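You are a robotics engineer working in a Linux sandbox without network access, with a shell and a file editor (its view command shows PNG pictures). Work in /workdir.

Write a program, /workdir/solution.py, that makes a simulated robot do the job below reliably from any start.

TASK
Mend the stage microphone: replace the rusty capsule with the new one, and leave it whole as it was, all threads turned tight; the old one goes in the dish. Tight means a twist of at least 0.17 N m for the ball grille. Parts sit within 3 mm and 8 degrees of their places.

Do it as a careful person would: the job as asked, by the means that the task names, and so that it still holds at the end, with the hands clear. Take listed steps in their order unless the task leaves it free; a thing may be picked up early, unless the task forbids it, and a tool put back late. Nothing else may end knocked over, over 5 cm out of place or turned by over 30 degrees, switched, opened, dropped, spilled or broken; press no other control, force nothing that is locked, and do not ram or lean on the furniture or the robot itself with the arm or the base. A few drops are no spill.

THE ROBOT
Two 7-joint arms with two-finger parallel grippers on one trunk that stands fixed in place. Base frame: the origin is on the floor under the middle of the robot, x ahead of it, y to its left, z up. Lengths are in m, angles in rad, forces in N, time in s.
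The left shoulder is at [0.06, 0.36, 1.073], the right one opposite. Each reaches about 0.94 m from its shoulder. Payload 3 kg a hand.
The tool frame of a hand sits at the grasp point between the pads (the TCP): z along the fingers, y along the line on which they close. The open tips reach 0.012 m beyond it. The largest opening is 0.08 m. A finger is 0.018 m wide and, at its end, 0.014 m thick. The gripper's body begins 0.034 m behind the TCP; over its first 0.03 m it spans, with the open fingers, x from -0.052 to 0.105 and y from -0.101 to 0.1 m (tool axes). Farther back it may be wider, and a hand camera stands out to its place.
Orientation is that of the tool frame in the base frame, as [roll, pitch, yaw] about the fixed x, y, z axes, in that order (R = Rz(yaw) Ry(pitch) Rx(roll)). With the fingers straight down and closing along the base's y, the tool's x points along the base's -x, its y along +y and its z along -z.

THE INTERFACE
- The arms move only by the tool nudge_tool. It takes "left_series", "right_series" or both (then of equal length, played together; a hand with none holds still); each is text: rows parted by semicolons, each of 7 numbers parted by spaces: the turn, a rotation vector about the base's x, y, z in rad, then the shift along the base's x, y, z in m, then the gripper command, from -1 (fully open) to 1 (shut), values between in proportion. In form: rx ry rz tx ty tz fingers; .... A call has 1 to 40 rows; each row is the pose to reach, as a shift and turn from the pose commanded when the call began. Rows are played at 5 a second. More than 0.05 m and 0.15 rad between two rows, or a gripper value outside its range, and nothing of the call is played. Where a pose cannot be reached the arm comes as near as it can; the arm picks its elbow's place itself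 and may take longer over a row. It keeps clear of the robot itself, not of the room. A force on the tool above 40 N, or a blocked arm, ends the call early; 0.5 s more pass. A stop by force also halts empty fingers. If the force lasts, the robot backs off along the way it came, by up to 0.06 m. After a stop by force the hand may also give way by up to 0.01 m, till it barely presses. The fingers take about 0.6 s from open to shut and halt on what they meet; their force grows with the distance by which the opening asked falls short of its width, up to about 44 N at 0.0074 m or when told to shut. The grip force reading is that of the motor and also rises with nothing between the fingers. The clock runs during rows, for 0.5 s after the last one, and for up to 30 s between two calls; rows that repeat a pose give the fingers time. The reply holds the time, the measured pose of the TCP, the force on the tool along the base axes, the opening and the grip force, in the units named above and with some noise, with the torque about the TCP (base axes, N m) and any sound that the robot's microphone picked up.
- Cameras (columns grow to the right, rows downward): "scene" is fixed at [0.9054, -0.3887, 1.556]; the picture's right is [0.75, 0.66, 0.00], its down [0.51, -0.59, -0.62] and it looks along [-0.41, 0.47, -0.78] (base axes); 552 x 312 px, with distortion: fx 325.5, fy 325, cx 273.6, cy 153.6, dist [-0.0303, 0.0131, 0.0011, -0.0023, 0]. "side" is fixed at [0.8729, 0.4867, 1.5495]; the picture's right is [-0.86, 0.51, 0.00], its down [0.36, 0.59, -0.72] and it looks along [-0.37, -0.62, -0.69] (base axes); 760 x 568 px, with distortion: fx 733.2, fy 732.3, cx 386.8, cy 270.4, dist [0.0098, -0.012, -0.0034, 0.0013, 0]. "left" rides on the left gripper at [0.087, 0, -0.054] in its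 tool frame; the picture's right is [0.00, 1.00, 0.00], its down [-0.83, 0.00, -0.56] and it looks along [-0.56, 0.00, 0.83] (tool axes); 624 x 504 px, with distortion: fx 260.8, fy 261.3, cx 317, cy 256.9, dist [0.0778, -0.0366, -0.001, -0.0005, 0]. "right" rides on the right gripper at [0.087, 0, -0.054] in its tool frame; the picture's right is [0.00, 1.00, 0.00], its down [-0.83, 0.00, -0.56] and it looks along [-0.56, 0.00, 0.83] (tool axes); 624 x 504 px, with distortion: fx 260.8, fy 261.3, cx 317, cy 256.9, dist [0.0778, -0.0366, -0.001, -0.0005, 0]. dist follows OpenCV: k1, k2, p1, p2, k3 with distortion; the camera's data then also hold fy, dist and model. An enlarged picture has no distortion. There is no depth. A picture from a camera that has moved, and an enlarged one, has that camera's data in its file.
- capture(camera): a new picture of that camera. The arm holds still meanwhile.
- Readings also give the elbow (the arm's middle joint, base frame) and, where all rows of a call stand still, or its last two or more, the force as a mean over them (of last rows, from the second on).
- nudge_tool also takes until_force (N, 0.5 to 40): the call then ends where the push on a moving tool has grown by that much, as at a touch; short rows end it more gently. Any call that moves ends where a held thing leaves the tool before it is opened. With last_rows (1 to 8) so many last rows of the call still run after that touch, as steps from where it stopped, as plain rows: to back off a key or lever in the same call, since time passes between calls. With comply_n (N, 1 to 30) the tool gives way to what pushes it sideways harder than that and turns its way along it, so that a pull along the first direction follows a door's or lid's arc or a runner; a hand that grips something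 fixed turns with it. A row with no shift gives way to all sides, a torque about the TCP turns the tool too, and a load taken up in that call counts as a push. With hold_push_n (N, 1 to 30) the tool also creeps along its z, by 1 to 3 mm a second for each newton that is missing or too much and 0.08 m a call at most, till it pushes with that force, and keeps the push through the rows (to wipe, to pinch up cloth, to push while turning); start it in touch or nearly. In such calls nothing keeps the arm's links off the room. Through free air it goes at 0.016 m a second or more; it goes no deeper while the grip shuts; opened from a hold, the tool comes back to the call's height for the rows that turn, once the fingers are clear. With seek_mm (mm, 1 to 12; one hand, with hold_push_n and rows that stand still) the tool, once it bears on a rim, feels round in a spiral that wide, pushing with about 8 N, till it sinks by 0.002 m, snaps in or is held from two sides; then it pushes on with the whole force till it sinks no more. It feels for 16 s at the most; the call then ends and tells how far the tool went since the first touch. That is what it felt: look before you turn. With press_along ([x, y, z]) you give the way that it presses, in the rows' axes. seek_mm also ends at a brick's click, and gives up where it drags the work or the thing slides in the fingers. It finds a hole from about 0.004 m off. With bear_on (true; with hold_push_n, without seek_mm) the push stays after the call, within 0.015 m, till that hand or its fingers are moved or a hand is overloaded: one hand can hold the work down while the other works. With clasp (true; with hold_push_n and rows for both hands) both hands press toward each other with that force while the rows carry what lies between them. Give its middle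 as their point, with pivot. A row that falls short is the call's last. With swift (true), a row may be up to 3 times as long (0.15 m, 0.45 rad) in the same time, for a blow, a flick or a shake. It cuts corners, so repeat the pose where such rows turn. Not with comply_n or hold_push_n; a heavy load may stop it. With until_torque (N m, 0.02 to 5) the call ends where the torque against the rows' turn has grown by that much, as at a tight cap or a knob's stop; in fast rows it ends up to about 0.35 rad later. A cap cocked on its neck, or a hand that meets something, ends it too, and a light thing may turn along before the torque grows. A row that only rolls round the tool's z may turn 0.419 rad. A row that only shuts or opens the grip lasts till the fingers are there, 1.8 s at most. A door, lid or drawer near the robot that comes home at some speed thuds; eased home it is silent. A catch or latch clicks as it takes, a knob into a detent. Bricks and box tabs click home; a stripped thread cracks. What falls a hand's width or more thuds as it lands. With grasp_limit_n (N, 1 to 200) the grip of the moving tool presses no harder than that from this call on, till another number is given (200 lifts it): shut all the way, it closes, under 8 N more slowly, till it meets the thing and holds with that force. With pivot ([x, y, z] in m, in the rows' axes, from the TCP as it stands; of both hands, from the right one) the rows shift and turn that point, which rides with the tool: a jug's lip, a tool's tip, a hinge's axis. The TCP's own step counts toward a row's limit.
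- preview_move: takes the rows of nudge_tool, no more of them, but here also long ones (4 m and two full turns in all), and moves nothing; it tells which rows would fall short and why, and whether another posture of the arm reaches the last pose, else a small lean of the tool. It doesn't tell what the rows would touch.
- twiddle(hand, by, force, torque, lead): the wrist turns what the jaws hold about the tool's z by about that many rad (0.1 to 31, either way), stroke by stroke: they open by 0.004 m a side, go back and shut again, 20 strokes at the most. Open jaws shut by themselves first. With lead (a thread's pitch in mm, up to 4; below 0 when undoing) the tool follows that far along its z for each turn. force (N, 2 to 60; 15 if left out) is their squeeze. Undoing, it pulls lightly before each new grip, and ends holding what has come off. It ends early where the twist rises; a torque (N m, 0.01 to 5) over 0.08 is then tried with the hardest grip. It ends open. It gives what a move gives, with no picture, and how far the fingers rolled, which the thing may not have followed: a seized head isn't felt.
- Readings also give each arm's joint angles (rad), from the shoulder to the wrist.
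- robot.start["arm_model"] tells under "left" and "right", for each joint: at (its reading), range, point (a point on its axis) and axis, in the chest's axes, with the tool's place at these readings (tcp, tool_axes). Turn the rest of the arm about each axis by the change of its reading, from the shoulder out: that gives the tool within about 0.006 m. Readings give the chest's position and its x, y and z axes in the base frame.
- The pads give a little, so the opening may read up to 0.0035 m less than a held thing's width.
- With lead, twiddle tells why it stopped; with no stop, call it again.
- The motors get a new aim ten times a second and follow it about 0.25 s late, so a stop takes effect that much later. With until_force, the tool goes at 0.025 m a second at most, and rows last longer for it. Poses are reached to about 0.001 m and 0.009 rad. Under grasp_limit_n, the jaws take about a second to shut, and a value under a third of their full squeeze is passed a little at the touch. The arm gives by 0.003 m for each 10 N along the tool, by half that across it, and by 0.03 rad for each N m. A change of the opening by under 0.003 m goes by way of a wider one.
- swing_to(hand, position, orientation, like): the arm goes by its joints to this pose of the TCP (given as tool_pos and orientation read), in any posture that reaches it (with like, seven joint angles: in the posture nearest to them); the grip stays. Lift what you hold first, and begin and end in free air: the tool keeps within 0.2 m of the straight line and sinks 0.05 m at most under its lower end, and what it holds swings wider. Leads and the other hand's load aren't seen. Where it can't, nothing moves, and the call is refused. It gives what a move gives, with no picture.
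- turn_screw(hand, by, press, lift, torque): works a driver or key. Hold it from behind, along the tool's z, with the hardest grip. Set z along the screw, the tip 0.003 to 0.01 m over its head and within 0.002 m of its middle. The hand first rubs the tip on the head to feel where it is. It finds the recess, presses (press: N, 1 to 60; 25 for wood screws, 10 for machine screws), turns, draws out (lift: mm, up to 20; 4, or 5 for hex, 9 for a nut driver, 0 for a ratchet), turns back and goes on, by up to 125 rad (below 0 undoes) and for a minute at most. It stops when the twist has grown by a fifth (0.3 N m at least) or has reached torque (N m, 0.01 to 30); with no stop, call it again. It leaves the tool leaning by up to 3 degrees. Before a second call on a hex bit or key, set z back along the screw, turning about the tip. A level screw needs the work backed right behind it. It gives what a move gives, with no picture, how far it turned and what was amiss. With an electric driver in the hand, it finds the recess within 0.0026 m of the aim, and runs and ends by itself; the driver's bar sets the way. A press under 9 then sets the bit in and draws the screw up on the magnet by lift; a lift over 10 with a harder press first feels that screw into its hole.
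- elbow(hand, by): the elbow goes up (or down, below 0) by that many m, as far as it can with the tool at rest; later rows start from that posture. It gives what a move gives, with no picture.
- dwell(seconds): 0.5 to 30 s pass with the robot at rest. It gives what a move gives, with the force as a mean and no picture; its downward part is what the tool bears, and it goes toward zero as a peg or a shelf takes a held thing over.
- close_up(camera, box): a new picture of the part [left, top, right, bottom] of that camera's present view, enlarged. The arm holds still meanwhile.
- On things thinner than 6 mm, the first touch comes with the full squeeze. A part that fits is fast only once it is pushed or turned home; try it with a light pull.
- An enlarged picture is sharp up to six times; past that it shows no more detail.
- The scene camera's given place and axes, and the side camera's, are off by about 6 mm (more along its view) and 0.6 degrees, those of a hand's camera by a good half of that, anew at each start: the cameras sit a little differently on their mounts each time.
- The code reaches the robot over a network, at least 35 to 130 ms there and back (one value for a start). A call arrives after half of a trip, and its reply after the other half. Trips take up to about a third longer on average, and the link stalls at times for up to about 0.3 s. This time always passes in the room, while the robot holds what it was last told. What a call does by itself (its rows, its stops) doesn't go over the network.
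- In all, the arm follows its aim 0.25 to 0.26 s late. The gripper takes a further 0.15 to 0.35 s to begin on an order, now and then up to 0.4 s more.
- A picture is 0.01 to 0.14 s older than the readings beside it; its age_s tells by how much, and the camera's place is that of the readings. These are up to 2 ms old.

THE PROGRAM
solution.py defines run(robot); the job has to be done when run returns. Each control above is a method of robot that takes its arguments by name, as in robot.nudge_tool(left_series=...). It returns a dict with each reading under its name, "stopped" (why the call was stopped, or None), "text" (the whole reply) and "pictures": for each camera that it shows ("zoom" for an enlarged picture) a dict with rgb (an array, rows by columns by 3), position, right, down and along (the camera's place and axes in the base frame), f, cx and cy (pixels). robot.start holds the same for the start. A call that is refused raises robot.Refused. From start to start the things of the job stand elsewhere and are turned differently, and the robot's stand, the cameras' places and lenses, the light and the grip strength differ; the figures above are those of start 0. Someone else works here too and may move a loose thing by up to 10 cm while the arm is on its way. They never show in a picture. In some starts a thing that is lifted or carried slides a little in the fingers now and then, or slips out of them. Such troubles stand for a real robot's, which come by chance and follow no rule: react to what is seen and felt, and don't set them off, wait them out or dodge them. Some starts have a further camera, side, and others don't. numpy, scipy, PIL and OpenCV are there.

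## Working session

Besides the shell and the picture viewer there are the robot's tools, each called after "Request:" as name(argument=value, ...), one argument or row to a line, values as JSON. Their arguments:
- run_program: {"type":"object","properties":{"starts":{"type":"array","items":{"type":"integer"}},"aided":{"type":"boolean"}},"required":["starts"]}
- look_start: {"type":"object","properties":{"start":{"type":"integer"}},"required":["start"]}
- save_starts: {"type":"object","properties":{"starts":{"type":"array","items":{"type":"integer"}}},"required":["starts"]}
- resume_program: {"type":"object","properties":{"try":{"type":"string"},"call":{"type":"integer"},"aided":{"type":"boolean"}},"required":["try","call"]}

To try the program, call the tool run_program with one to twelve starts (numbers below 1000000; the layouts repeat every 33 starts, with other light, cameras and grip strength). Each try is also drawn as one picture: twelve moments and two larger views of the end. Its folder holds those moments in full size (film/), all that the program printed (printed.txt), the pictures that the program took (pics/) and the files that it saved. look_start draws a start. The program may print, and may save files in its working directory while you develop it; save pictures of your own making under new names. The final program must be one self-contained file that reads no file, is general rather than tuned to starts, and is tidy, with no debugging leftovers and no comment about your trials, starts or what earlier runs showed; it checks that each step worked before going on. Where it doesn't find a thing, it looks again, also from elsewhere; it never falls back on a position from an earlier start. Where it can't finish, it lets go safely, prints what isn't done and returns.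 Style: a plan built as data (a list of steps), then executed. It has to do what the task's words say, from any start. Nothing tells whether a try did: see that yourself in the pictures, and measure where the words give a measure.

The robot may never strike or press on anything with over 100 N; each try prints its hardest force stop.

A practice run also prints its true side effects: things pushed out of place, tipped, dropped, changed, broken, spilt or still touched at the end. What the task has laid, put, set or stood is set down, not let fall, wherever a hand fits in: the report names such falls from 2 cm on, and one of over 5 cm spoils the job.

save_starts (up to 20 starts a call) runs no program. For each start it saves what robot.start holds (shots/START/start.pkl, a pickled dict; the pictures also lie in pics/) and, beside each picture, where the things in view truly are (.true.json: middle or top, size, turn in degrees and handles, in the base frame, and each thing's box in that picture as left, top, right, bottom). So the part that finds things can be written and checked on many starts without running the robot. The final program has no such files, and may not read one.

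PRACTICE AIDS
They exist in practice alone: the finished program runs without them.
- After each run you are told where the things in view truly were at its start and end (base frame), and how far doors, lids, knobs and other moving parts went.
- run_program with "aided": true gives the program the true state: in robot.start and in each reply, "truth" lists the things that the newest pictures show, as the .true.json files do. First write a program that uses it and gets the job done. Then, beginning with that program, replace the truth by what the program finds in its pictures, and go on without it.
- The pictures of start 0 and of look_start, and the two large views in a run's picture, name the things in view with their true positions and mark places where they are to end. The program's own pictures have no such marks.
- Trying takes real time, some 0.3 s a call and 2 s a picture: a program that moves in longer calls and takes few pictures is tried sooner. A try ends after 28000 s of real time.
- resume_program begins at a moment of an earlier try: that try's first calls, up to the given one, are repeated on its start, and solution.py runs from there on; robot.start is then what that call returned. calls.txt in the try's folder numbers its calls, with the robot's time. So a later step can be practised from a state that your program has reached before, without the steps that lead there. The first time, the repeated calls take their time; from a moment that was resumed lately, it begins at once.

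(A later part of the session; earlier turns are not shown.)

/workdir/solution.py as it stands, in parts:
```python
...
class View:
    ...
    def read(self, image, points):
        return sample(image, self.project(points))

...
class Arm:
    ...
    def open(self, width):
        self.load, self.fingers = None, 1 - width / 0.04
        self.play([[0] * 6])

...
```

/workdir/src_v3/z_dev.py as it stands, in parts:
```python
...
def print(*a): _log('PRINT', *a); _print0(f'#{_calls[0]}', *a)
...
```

Request:
run_program(
  starts=[124,125,126,127,128,129,130,131,132,133,134,135],
)

```text
start 124: the program ran to its end; ended at 510 s after 272 calls; force stops 0; side effects: none; picture: runs/042_start124/film.png
truly, at the start (base frame, m): stage microphone handle middle [0.809, 0.13, 0.82], turned -93.0 degrees; new capsule middle [0.768, -0.06, 0.766], turned 76.0 degrees; ball grille middle [0.809, 0.13, 0.907], turned -93.0 degrees; scrap top [0.79, -0.145, 0.754], turned -90.0 degrees; dish middle [0.79, -0.145, 0.761], turned -90.0 degrees
truly, at the end (base frame, m): stage microphone handle middle [0.811, 0.132, 0.82], turned -95.0 degrees; new capsule middle [0.811, 0.131, 0.897], turned 104.0 degrees; ball grille middle [0.811, 0.132, 0.907], turned -94.0 degrees; rusty capsule middle [0.783, -0.144, 0.766], turned 55.0 degrees; scrap top [0.791, -0.145, 0.754], turned -90.0 degrees
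truly, parts that move: charger switch turns from -12 (shut) to 12 (open) degrees: -12 at the start, -12 to -12 on the way, -12 at the end; second spring contact slides from 0 (shut) to 4 (open) mm: -0 at the start, -0 to -0 on the way, -0 at the end; first spring contact slides from 0 (shut) to 4 (open) mm: -0 at the start, -0 to -0 on the way, -0 at the end; top drawer unit drawer slides from 0 (shut) to 405 (open) mm: 0 at the start, 0 to 0 on the way, 0 at the end
While trying to set the grille aside: the ball grille has slipped out of the fingers.
The ball grille was tightened with 0.41 N m.
The microphone is mended, and the rusty capsule is in the dish.

start 125: the program ran to its end; ended at 411 s after 218 calls; force stops 0; side effects: none; picture: runs/042_start125/film.png
truly, at the start (base frame, m): stage microphone handle middle [0.765, 0.161, 0.82], turned -79.0 degrees; new capsule middle [0.634, -0.042, 0.766], turned 54.0 degrees; ball grille middle [0.765, 0.161, 0.907], turned -79.0 degrees; scrap top [0.74, -0.095, 0.754], turned -90.0 degrees; dish middle [0.74, -0.095, 0.761], turned -90.0 degrees; guitar pick middle [0.869, -0.069, 0.751], turned -90.0 degrees; guitar pick middle [0.913, -0.115, 0.751], turned -40.0 degrees; tin lid middle [0.9, 0.01, 0.778], turned -90.0 degrees
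truly, at the end (base frame, m): stage microphone handle middle [0.764, 0.16, 0.82], turned -80.0 degrees; new capsule middle [0.764, 0.16, 0.897], turned 63.0 degrees; ball grille middle [0.764, 0.16, 0.907], turned 8.0 degrees; rusty capsule middle [0.734, -0.09, 0.77], turned -94.0 degrees; scrap top [0.74, -0.095, 0.754], turned -90.0 degrees
truly, parts that move: charger switch turns from -12 (shut) to 12 (open) degrees: -12 at the start, -12 to -12 on the way, -12 at the end; second spring contact slides from 0 (shut) to 4 (open) mm: -0 at the start, -0 to -0 on the way, -0 at the end; first spring contact slides from 0 (shut) to 4 (open) mm: -0 at the start, -0 to -0 on the way, -0 at the end; top drawer unit drawer slides from 0 (shut) to 405 (open) mm: 0 at the start, 0 to 0 on the way, 0 at the end; copy button slides from 0 (shut) to 2 (open) mm: -0 at the start, -0 to -0 on the way, -0 at the end
The ball grille was tightened with 0.32 N m.
The microphone is mended, and the rusty capsule is in the dish.

start 126: the program ran to its end; ended at 418 s after 218 calls; force stops 0; side effects: none; picture: runs/042_start126/film.png
truly, at the start (base frame, m): stage microphone handle middle [0.718, 0.098, 0.82], turned -90.0 degrees; new capsule middle [0.765, -0.008, 0.766], turned 9.0 degrees; ball grille middle [0.718, 0.098, 0.907], turned -90.0 degrees; scrap top [0.732, -0.115, 0.754], turned 81.0 degrees; dish middle [0.732, -0.115, 0.761], turned 81.0 degrees; guitar pick middle [0.869, -0.119, 0.751], turned -90.0 degrees; guitar pick middle [0.913, -0.165, 0.751], turned -40.0 degrees; tin lid middle [0.9, -0.04, 0.778], turned -90.0 degrees; pick tin middle [0.9, -0.04, 0.765], turned -90.0 degrees; marker middle [0.858, 0.298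, 0.757], turned -86.0 degrees
truly, at the end (base frame, m): stage microphone handle middle [0.717, 0.098, 0.82], turned -92.0 degrees; new capsule middle [0.717, 0.098, 0.897], turned 31.0 degrees; ball grille middle [0.717, 0.098, 0.907], turned -43.0 degrees; rusty capsule middle [0.726, -0.111, 0.77], turned -118.0 degrees; scrap top [0.732, -0.115, 0.754], turned 81.0 degrees
truly, parts that move: charger switch turns from -12 (shut) to 12 (open) degrees: -12 at the start, -12 to -12 on the way, -12 at the end; second spring contact slides from 0 (shut) to 4 (open) mm: -0 at the start, -0 to -0 on the way, -0 at the end; first spring contact slides from 0 (shut) to 4 (open) mm: -0 at the start, -0 to -0 on the way, -0 at the end; top drawer unit drawer slides from 0 (shut) to 405 (open) mm: 0 at the start, 0 to 0 on the way, 0 at the end; copy button slides from 0 (shut) to 2 (open) mm: -0 at the start, -0 to -0 on the way, -0 at the end
While trying to plug the new capsule in: the new capsule is not where it was.
The ball grille was tightened with 0.42 N m.
The microphone is mended, and the rusty capsule is in the dish.

start 127: the program ran to its end; ended at 389 s after 212 calls; force stops 0; side effects: none; picture: runs/042_start127/film.png
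truly, at the start (base frame, m): stage microphone handle middle [0.627, 0.117, 0.82], turned -95.0 degrees; new capsule middle [0.76, 0.001, 0.766], turned 158.0 degrees; ball grille middle [0.627, 0.117, 0.907], turned -95.0 degrees; scrap top [0.621, -0.065, 0.754], turned 162.0 degrees; dish middle [0.621, -0.065, 0.761], turned 162.0 degrees; guitar pick middle [0.819, -0.069, 0.751], turned -90.0 degrees; guitar pick middle [0.863, -0.115, 0.751], turned -40.0 degrees; tin lid middle [0.85, 0.01, 0.778], turned -90.0 degrees; pick tin middle [0.85, 0.01, 0.765], turned -90.0 degrees; guitar pick middle [0.909, -0.072, 0.751], turned 10.0 degrees; carafe middle [1.03, -0.09, 0.875], turned -90.0 degrees
truly, at the end (base frame, m): stage microphone handle middle [0.627, 0.117, 0.82], turned -95.0 degrees; new capsule middle [0.627, 0.117, 0.897], turned 87.0 degrees; ball grille middle [0.627, 0.117, 0.907], turned 32.0 degrees; rusty capsule middle [0.622, -0.066, 0.77], turned -62.0 degrees; scrap top [0.621, -0.065, 0.754], turned 162.0 degrees
truly, parts that move: charger switch turns from -12 (shut) to 12 (open) degrees: -12 at the start, -12 to -12 on the way, -12 at the end; second spring contact slides from 0 (shut) to 4 (open) mm: -0 at the start, -0 to -0 on the way, -0 at the end; first spring contact slides from 0 (shut) to 4 (open) mm: -0 at the start, -0 to -0 on the way, -0 at the end; top drawer unit drawer slides from 0 (shut) to 405 (open) mm: 0 at the start, 0 to 0 on the way, 0 at the end
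The ball grille was tightened with 0.30 N m.
The microphone is mended, and the rusty capsule is in the dish.

start 128: the program ran to its end; ended at 390 s after 211 calls; force stops 0; side effects: none; picture: runs/042_start128/film.png
truly, at the start (base frame, m): stage microphone handle middle [0.7, 0.214, 0.82], turned -61.0 degrees; new capsule middle [0.658, -0.011, 0.766], turned 150.0 degrees; ball grille middle [0.7, 0.214, 0.907], turned -61.0 degrees; scrap top [0.568, 0.023, 0.754], turned 7.0 degrees; dish middle [0.568, 0.023, 0.761], turned 7.0 degrees; guitar pick middle [0.819, -0.019, 0.751], turned -90.0 degrees
truly, at the end (base frame, m): stage microphone handle middle [0.7, 0.214, 0.82], turned -62.0 degrees; new capsule middle [0.7, 0.214, 0.897], turned 134.0 degrees; ball grille middle [0.7, 0.214, 0.907], turned 10.0 degrees; rusty capsule middle [0.571, 0.02, 0.77], turned -71.0 degrees; scrap top [0.568, 0.023, 0.754], turned 7.0 degrees
truly, parts that move: charger switch turns from -12 (shut) to 12 (open) degrees: -12 at the start, -12 to -12 on the way, -12 at the end; second spring contact slides from 0 (shut) to 4 (open) mm: -0 at the start, -0 to -0 on the way, -0 at the end; first spring contact slides from 0 (shut) to 4 (open) mm: -0 at the start, -0 to -0 on the way, -0 at the end; copy button slides from 0 (shut) to 2 (open) mm: -0 at the start, -0 to -0 on the way, -0 at the end; top drawer unit drawer slides from 0 (shut) to 405 (open) mm: 0 at the start, 0 to 0 on the way, 0 at the end
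The ball grille was tightened with 0.58 N m.
The microphone is mended, and the rusty capsule is in the dish.

start 129: the program ran to its end; ended at 412 s after 218 calls; force stops 0; side effects: none; picture: runs/042_start129/film.png
truly, at the start (base frame, m): stage microphone handle middle [0.833, 0.326, 0.82], turned -89.0 degrees; new capsule middle [0.803, 0.108, 0.766], turned -171.0 degrees; ball grille middle [0.833, 0.326, 0.907], turned -89.0 degrees; scrap top [0.84, 0.005, 0.754], turned -90.0 degrees
truly, at the end (base frame, m): stage microphone handle middle [0.834, 0.326, 0.82], turned -90.0 degrees; new capsule middle [0.834, 0.326, 0.897], turned 160.0 degrees; ball grille middle [0.834, 0.326, 0.907], turned -2.0 degrees; rusty capsule middle [0.824, 0.01, 0.77], turned -134.0 degrees; scrap top [0.84, 0.005, 0.754], turned -90.0 degrees
truly, parts that move: charger switch turns from -12 (shut) to 12 (open) degrees: -12 at the start, -12 to -12 on the way, -12 at the end; second spring contact slides from 0 (shut) to 4 (open) mm: -0 at the start, -0 to -0 on the way, -0 at the end; first spring contact slides from 0 (shut) to 4 (open) mm: -0 at the start, -0 to -0 on the way, -0 at the end; dock switch turns from -12 (shut) to 12 (open) degrees: -12 at the start, -12 to -12 on the way, -12 at the end; top drawer unit drawer slides from 0 (shut) to 405 (open) mm: 0 at the start, 0 to 0 on the way, 0 at the end
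The ball grille was tightened with 0.29 N m.
The microphone is mended, and the rusty capsule is in the dish.

start 130: the program ran to its end; ended at 405 s after 224 calls; force stops 0; side effects: none; picture: runs/042_start130/film.png
truly, at the start (base frame, m): stage microphone handle middle [0.697, 0.234, 0.82], turned -98.0 degrees; new capsule middle [0.777, 0.054, 0.766], turned 3.0 degrees; ball grille middle [0.697, 0.234, 0.907], turned -98.0 degrees; scrap top [0.74, -0.045, 0.754], turned -90.0 degrees; dish middle [0.74, -0.045, 0.761], turned -90.0 degrees
truly, at the end (base frame, m): stage microphone handle middle [0.697, 0.234, 0.82], turned -99.0 degrees; new capsule middle [0.697, 0.234, 0.897], turned 14.0 degrees; ball grille middle [0.697, 0.234, 0.907], turned -15.0 degrees; rusty capsule middle [0.733, -0.043, 0.77], turned -117.0 degrees; scrap top [0.74, -0.045, 0.754], turned -90.0 degrees
truly, parts that move: charger switch turns from -12 (shut) to 12 (open) degrees: -12 at the start, -12 to -12 on the way, -12 at the end; second spring contact slides from 0 (shut) to 4 (open) mm: -0 at the start, -0 to -0 on the way, -0 at the end; first spring contact slides from 0 (shut) to 4 (open) mm: -0 at the start, -0 to -0 on the way, -0 at the end; copy button slides from 0 (shut) to 2 (open) mm: -0 at the start, -0 to -0 on the way, -0 at the end; top drawer unit drawer slides from 0 (shut) to 405 (open) mm: 0 at the start, 0 to 0 on the way, 0 at the end
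The ball grille was tightened with 0.61 N m.
The microphone is mended, and the rusty capsule is in the dish.

start 131: the program ran to its end; ended at 395 s after 212 calls; force stops 0; side effects: none; picture: runs/042_start131/film.png
truly, at the start (base frame, m): stage microphone handle middle [0.745, 0.216, 0.82], turned -86.0 degrees; new capsule middle [0.619, 0.087, 0.766], turned 152.0 degrees; ball grille middle [0.745, 0.216, 0.907], turned -86.0 degrees; scrap top [0.69, -0.045, 0.754], turned -90.0 degrees; dish middle [0.69, -0.045, 0.761], turned -90.0 degrees
truly, at the end (base frame, m): stage microphone handle middle [0.745, 0.217, 0.82], turned -87.0 degrees; new capsule middle [0.745, 0.217, 0.897], turned 171.0 degrees; ball grille middle [0.745, 0.217, 0.907], turned 10.0 degrees; rusty capsule middle [0.693, -0.047, 0.77], turned -99.0 degrees; scrap top [0.69, -0.045, 0.754], turned -90.0 degrees
truly, parts that move: second spring contact slides from 0 (shut) to 4 (open) mm: -0 at the start, -0 to -0 on the way, -0 at the end; charger switch turns from -12 (shut) to 12 (open) degrees: -12 at the start, -12 to -12 on the way, -12 at the end; first spring contact slides from 0 (shut) to 4 (open) mm: -0 at the start, -0 to -0 on the way, -0 at the end; copy button slides from 0 (shut) to 2 (open) mm: -0 at the start, -0 to -0 on the way, -0 at the end; top drawer unit drawer slides from 0 (shut) to 405 (open) mm: 0 at the start, 0 to 0 on the way, 0 at the end
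The ball grille was tightened with 0.40 N m.
The microphone is mended, and the rusty capsule is in the dish.

start 132: the program ran to its end; ended at 405 s after 210 calls; force stops 0; side effects: none; picture: runs/042_start132/film.png
truly, at the start (base frame, m): stage microphone handle middle [0.649, 0.092, 0.82], turned -50.0 degrees; new capsule middle [0.778, 0.054, 0.766], turned -133.0 degrees; ball grille middle [0.649, 0.092, 0.907], turned -50.0 degrees; scrap top [0.702, -0.112, 0.754], turned -97.0 degrees; dish middle [0.702, -0.112, 0.761], turned -97.0 degrees; marker middle [0.808, 0.298, 0.757], turned -86.0 degrees; drive middle [0.868, 0.39, 0.808], turned -90.0 degrees; charger switch middle [0.857, 0.236, 0.78], turned to -12.0 degrees (shut -12.0, open 12.0); guitar pick middle [0.819, -0.119, 0.751], turned -90.0 degrees; drive middle [0.91, 0.39, 0.808], turned -90.0 degrees
truly, at the end (base frame, m): stage microphone handle middle [0.648, 0.092, 0.82], turned -52.0 degrees; new capsule middle [0.648, 0.092, 0.897], turned -115.0 degrees; ball grille middle [0.648, 0.092, 0.907], turned 37.0 degrees; rusty capsule middle [0.704, -0.115, 0.77], turned -98.0 degrees; scrap top [0.702, -0.112, 0.754], turned -97.0 degrees
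truly, parts that move: charger switch turns from -12 (shut) to 12 (open) degrees: -12 at the start, -12 to -12 on the way, -12 at the end; second spring contact slides from 0 (shut) to 4 (open) mm: -0 at the start, -0 to -0 on the way, -0 at the end; first spring contact slides from 0 (shut) to 4 (open) mm: -0 at the start, -0 to -0 on the way, -0 at the end; top drawer unit drawer slides from 0 (shut) to 405 (open) mm: 0 at the start, 0 to 0 on the way, 0 at the end; copy button slides from 0 (shut) to 2 (open) mm: -0 at the start, -0 to -0 on the way, -0 at the end
The ball grille was tightened with 0.65 N m.
The microphone is mended, and the rusty capsule is in the dish.

start 133: the program ran to its end; ended at 536 s after 265 calls; force stops 0; side effects: none; picture: runs/042_start133/film.png
truly, at the start (base frame, m): stage microphone handle middle [0.785, 0.199, 0.82], turned -117.0 degrees; new capsule middle [0.786, 0.039, 0.766], turned -22.0 degrees; ball grille middle [0.785, 0.199, 0.907], turned -117.0 degrees; scrap top [0.84, -0.095, 0.754], turned -90.0 degrees; dish middle [0.84, -0.095, 0.761], turned -90.0 degrees
truly, at the end (base frame, m): stage microphone handle middle [0.787, 0.199, 0.82], turned -119.0 degrees; new capsule middle [0.788, 0.199, 0.897], turned 21.0 degrees; ball grille middle [0.787, 0.199, 0.907], turned 164.0 degrees; rusty capsule middle [0.844, -0.098, 0.77], turned 91.0 degrees; scrap top [0.84, -0.095, 0.754], turned -90.0 degrees
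truly, parts that move: charger switch turns from -12 (shut) to 12 (open) degrees: -12 at the start, -12 to -12 on the way, -12 at the end; second spring contact slides from 0 (shut) to 4 (open) mm: -0 at the start, -0 to -0 on the way, -0 at the end; first spring contact slides from 0 (shut) to 4 (open) mm: -0 at the start, -0 to -0 on the way, -0 at the end; top drawer unit drawer slides from 0 (shut) to 405 (open) mm: 0 at the start, 0 to 0 on the way, 0 at the end; dock switch turns from -12 (shut) to 12 (open) degrees: -12 at the start, -12 to -12 on the way, -12 at the end
The ball grille was tightened with 0.30 N m.
The microphone is mended, and the rusty capsule is in the dish.

start 134: the program ran to its end; ended at 418 s after 222 calls; force stops 0; side effects: none; picture: runs/042_start134/film.png
truly, at the start (base frame, m): stage microphone handle middle [0.775, 0.316, 0.82], turned -123.0 degrees; new capsule middle [0.854, 0.106, 0.766], turned 109.0 degrees; ball grille middle [0.775, 0.316, 0.907], turned -123.0 degrees; scrap top [0.679, 0.06, 0.754], turned 154.0 degrees; dish middle [0.679, 0.06, 0.761], turned 154.0 degrees
truly, at the end (base frame, m): stage microphone handle middle [0.775, 0.316, 0.82], turned -122.0 degrees; new capsule middle [0.775, 0.316, 0.897], turned 110.0 degrees; ball grille middle [0.775, 0.316, 0.907], turned -149.0 degrees; rusty capsule middle [0.682, 0.058, 0.77], turned -152.0 degrees; scrap top [0.679, 0.06, 0.754], turned 154.0 degrees
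truly, parts that move: charger switch turns from -12 (shut) to 12 (open) degrees: -12 at the start, -12 to -12 on the way, -12 at the end; first spring contact slides from 0 (shut) to 4 (open) mm: -0 at the start, -0 to -0 on the way, -0 at the end; second spring contact slides from 0 (shut) to 4 (open) mm: -0 at the start, -0 to -0 on the way, -0 at the end; top drawer unit drawer slides from 0 (shut) to 405 (open) mm: 0 at the start, 0 to 0 on the way, 0 at the end; dock switch turns from -12 (shut) to 12 (open) degrees: -12 at the start, -12 to -12 on the way, -12 at the end
The ball grille was tightened with 0.46 N m.
The microphone is mended, and the rusty capsule is in the dish.

start 135: the program ran to its end; ended at 451 s after 255 calls; force stops 0; side effects: none; picture: runs/042_start135/film.png
truly, at the start (base frame, m): stage microphone handle middle [0.773, 0.223, 0.82], turned -57.0 degrees; new capsule middle [0.73, 0.085, 0.766], turned 48.0 degrees; ball grille middle [0.773, 0.223, 0.907], turned -57.0 degrees; scrap top [0.79, -0.045, 0.754], turned -90.0 degrees; dish middle [0.79, -0.045, 0.761], turned -90.0 degrees
truly, at the end (base frame, m): stage microphone handle middle [0.773, 0.224, 0.82], turned -59.0 degrees; new capsule middle [0.773, 0.224, 0.897], turned -43.0 degrees; ball grille middle [0.773, 0.224, 0.907], turned 54.0 degrees; rusty capsule middle [0.794, -0.048, 0.77], turned -87.0 degrees; scrap top [0.79, -0.045, 0.754], turned -90.0 degrees
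truly, parts that move: charger switch turns from -12 (shut) to 12 (open) degrees: -12 at the start, -12 to -12 on the way, -12 at the end; second spring contact slides from 0 (shut) to 4 (open) mm: -0 at the start, -0 to -0 on the way, -0 at the end; first spring contact slides from 0 (shut) to 4 (open) mm: -0 at the start, -0 to -0 on the way, -0 at the end; copy button slides from 0 (shut) to 2 (open) mm: -0 at the start, -0 to -0 on the way, -0 at the end; top drawer unit drawer slides from 0 (shut) to 405 (open) mm: 0 at the start, 0 to 0 on the way, 0 at the end
The ball grille was tightened with 0.42 N m.
The microphone is mended, and the rusty capsule is in the dish.
```

```bash
cd /workdir && md5sum solution.py && wc -l solution.py && python -c "import ast;ast.parse(open('solution.py').read());print('ok')" && grep -n -i -E "truth|pickle|open\(|imwrite|\.save\(|start [0-9]|trial" solution.py | head -20; ls runs | tail -14; ls runs/042_start124
```

```text
d23f58a10041ae28c269c167fd810abe  solution.py
1412 solution.py
ok
425:    trials = np.vstack([circle(np.sin(tilt), np.cos(tilt), 72) for tilt in np.linspace(0, np.pi / 2, 19)])
426:    axis = unit(minimize(disorder, trials[np.argmin(disorder(trials))], method="Powell").x)
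714:            self.open(opening_for(lost, self.in_hand))
758:    def open(self, width):
766:            self.open(opening_for(part, in_hand))
1141:        arm.open(opening)
1219:        arm.open(opening_for(arm.load, arm.in_hand))
1293:        arm.open(opening_for(GRILLE))
1306:            arm.open(opening_for(GRILLE))
1315:        arm.open(opening_for(GRILLE))
1320:            arm.open(opening_for(GRILLE))
1333:        arm.open(opening_for(GRILLE))
1358:                arm.open(0.08)
041_start122
041_start123
042_start124
042_start125
042_start126
042_start127
042_start128
042_start129
042_start130
042_start131
042_start132
042_start133
042_start134
042_start135
calls.txt
film
film.png
pics
printed.txt
solution.py
```

View /workdir/runs/042_start124/film.png

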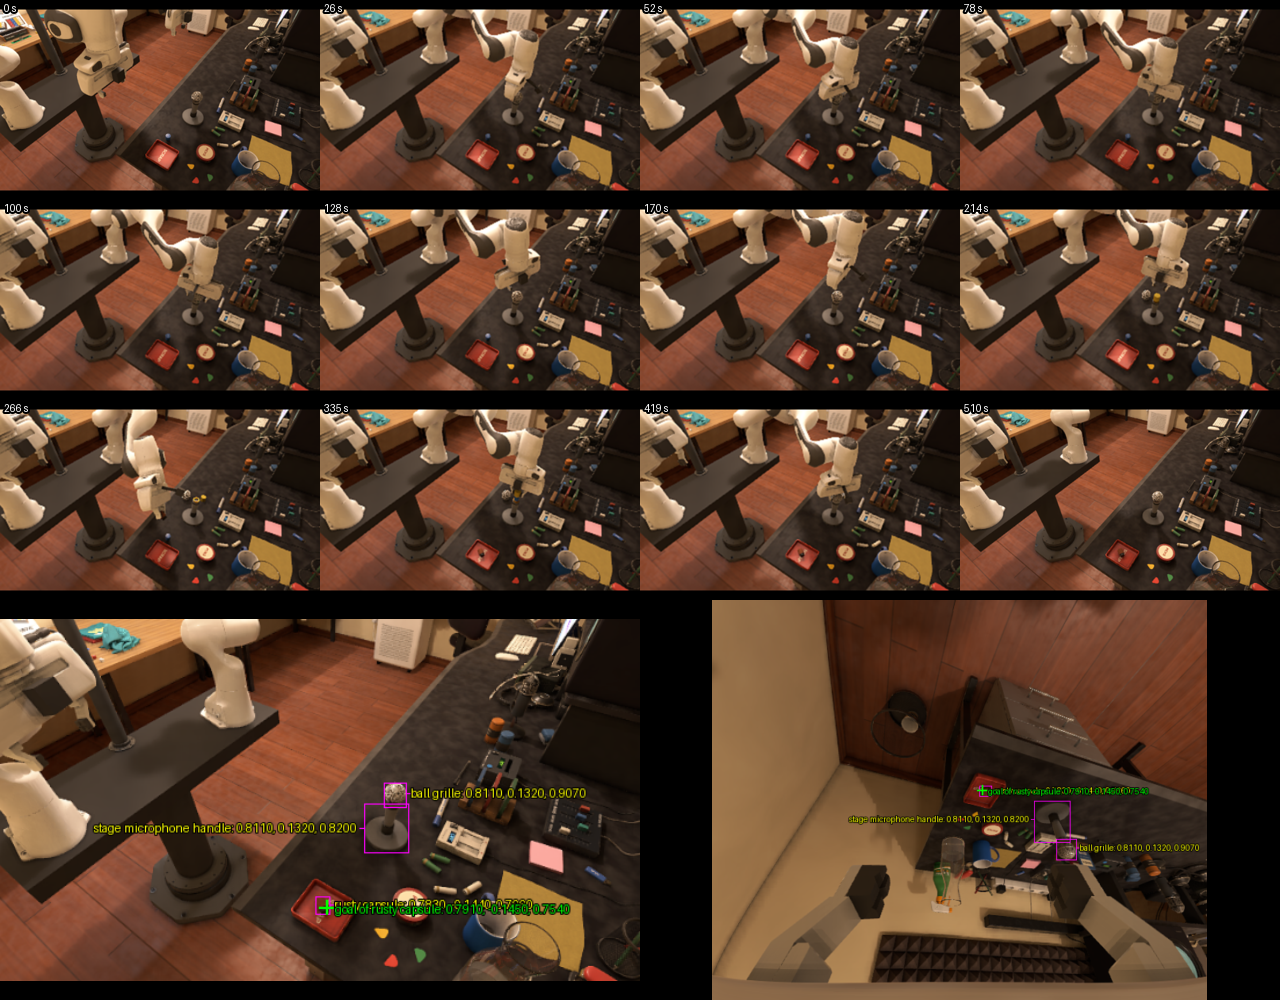

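```bash
cd /workdir && md5sum runs/042_start*/solution.py | awk '{print $1}' | sort | uniq -c; for d in runs/042_start*; do echo "== $d"; cat $d/printed.txt | cut -c1-200 | tail -15; done; sed -n 1335,1412p solution.py
```

```text
     12 d23f58a10041ae28c269c167fd810abe
== runs/042_start124
While trying to set the grille aside: the ball grille has slipped out of the fingers.
The ball grille was tightened with 0.41 N m.
The microphone is mended, and the rusty capsule is in the dish.
== runs/042_start125
The ball grille was tightened with 0.32 N m.
The microphone is mended, and the rusty capsule is in the dish.
== runs/042_start126
While trying to plug the new capsule in: the new capsule is not where it was.
The ball grille was tightened with 0.42 N m.
The microphone is mended, and the rusty capsule is in the dish.
== runs/042_start127
The ball grille was tightened with 0.30 N m.
The microphone is mended, and the rusty capsule is in the dish.
== runs/042_start128
The ball grille was tightened with 0.58 N m.
The microphone is mended, and the rusty capsule is in the dish.
== runs/042_start129
The ball grille was tightened with 0.29 N m.
The microphone is mended, and the rusty capsule is in the dish.
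== runs/042_start130
The ball grille was tightened with 0.61 N m.
The microphone is mended, and the rusty capsule is in the dish.
== runs/042_start131
The ball grille was tightened with 0.40 N m.
The microphone is mended, and the rusty capsule is in the dish.
== runs/042_start132
The ball grille was tightened with 0.65 N m.
The microphone is mended, and the rusty capsule is in the dish.
== runs/042_start133
The ball grille was tightened with 0.30 N m.
The microphone is mended, and the rusty capsule is in the dish.
== runs/042_start134
The ball grille was tightened with 0.46 N m.
The microphone is mended, and the rusty capsule is in the dish.
== runs/042_start135
The ball grille was tightened with 0.42 N m.
The microphone is mended, and the rusty capsule is in the dish.
            raise Trouble("the ball grille has jammed above its seat")
        if max(twists) < 1.25 * TIGHT:
            raise Trouble("the ball grille is not tight")
        print(f"The ball grille was tightened with {max(twists):.2f} N m.")

    def review(self, part):
        self.survey(part)
        self.discard(part)

    def draw_back(self):
        for arm in self.arms:
            self.park(arm)

    def give_up(self):
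        """Sets down what the hands hold, at worst straight below them, and draws back."""
        for arm in self.arms:
            with suppress(Trouble):
                if arm.load:
                    self.set_aside(arm.load)
            with suppress(Trouble):
                if arm.load:
                    arm.move(Frame(at_height(arm.aim.origin, DESK), arm.aim.axes), 0.004, until_force=4)
                    self.let_go(arm)
                arm.open(0.08)
                self.park(arm)


class Step(NamedTuple):
    what: str
    action: Callable
    arguments: tuple = ()
    undo: Callable = None       # comes before another attempt


PLAN = [
    Step("find the microphone, the new capsule and the dish", Job.survey, (NEW,)),
    Step("calibrate the hand camera on the grille", Job.calibrate),
    Step("unscrew the grille", Job.unscrew),
    Step("set the grille aside", Job.set_aside, (GRILLE,)),
    Step("set the liner aside", Job.set_aside, (LINER,)),
    Step("put the rusty capsule in the dish", Job.discard, (RUSTY,)),
    Step("plug the new capsule in", Job.mount, (NEW,)),
    Step("put the liner back", Job.mount, (LINER,)),
    Step("put the grille back", Job.mount, (GRILLE,)),
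    Step("screw the grille tight", Job.screw_tight, undo=Job.unscrew),
    Step("see that the rusty capsule is still in the dish", Job.review, (RUSTY,)),
    Step("draw the hands back", Job.draw_back),
]
ATTEMPTS, SEARCHES = 7, 3


def perform(job, step):
    """Does one step; after a trouble it looks over the desk and tries again."""
    searches = 0
    for attempt in range(ATTEMPTS):
        try:
            if attempt:
                job.survey(*step.arguments)
                if step.undo:
                    step.undo(job)
            step.action(job, *step.arguments)
            return True
        except Trouble as trouble:
            print(f"While trying to {step.what}: {trouble}.")
            searches += isinstance(trouble, Missing)
            if searches == SEARCHES:
                break
    return False


def run(robot):
    job = Job(robot)
    for index, step in enumerate(PLAN):
        if not perform(job, step):
            job.give_up()
            print("Not done: " + "; ".join(left.what for left in PLAN[index:]) + ".")
            return
    print("The microphone is mended, and the rusty capsule is in the dish.")
```

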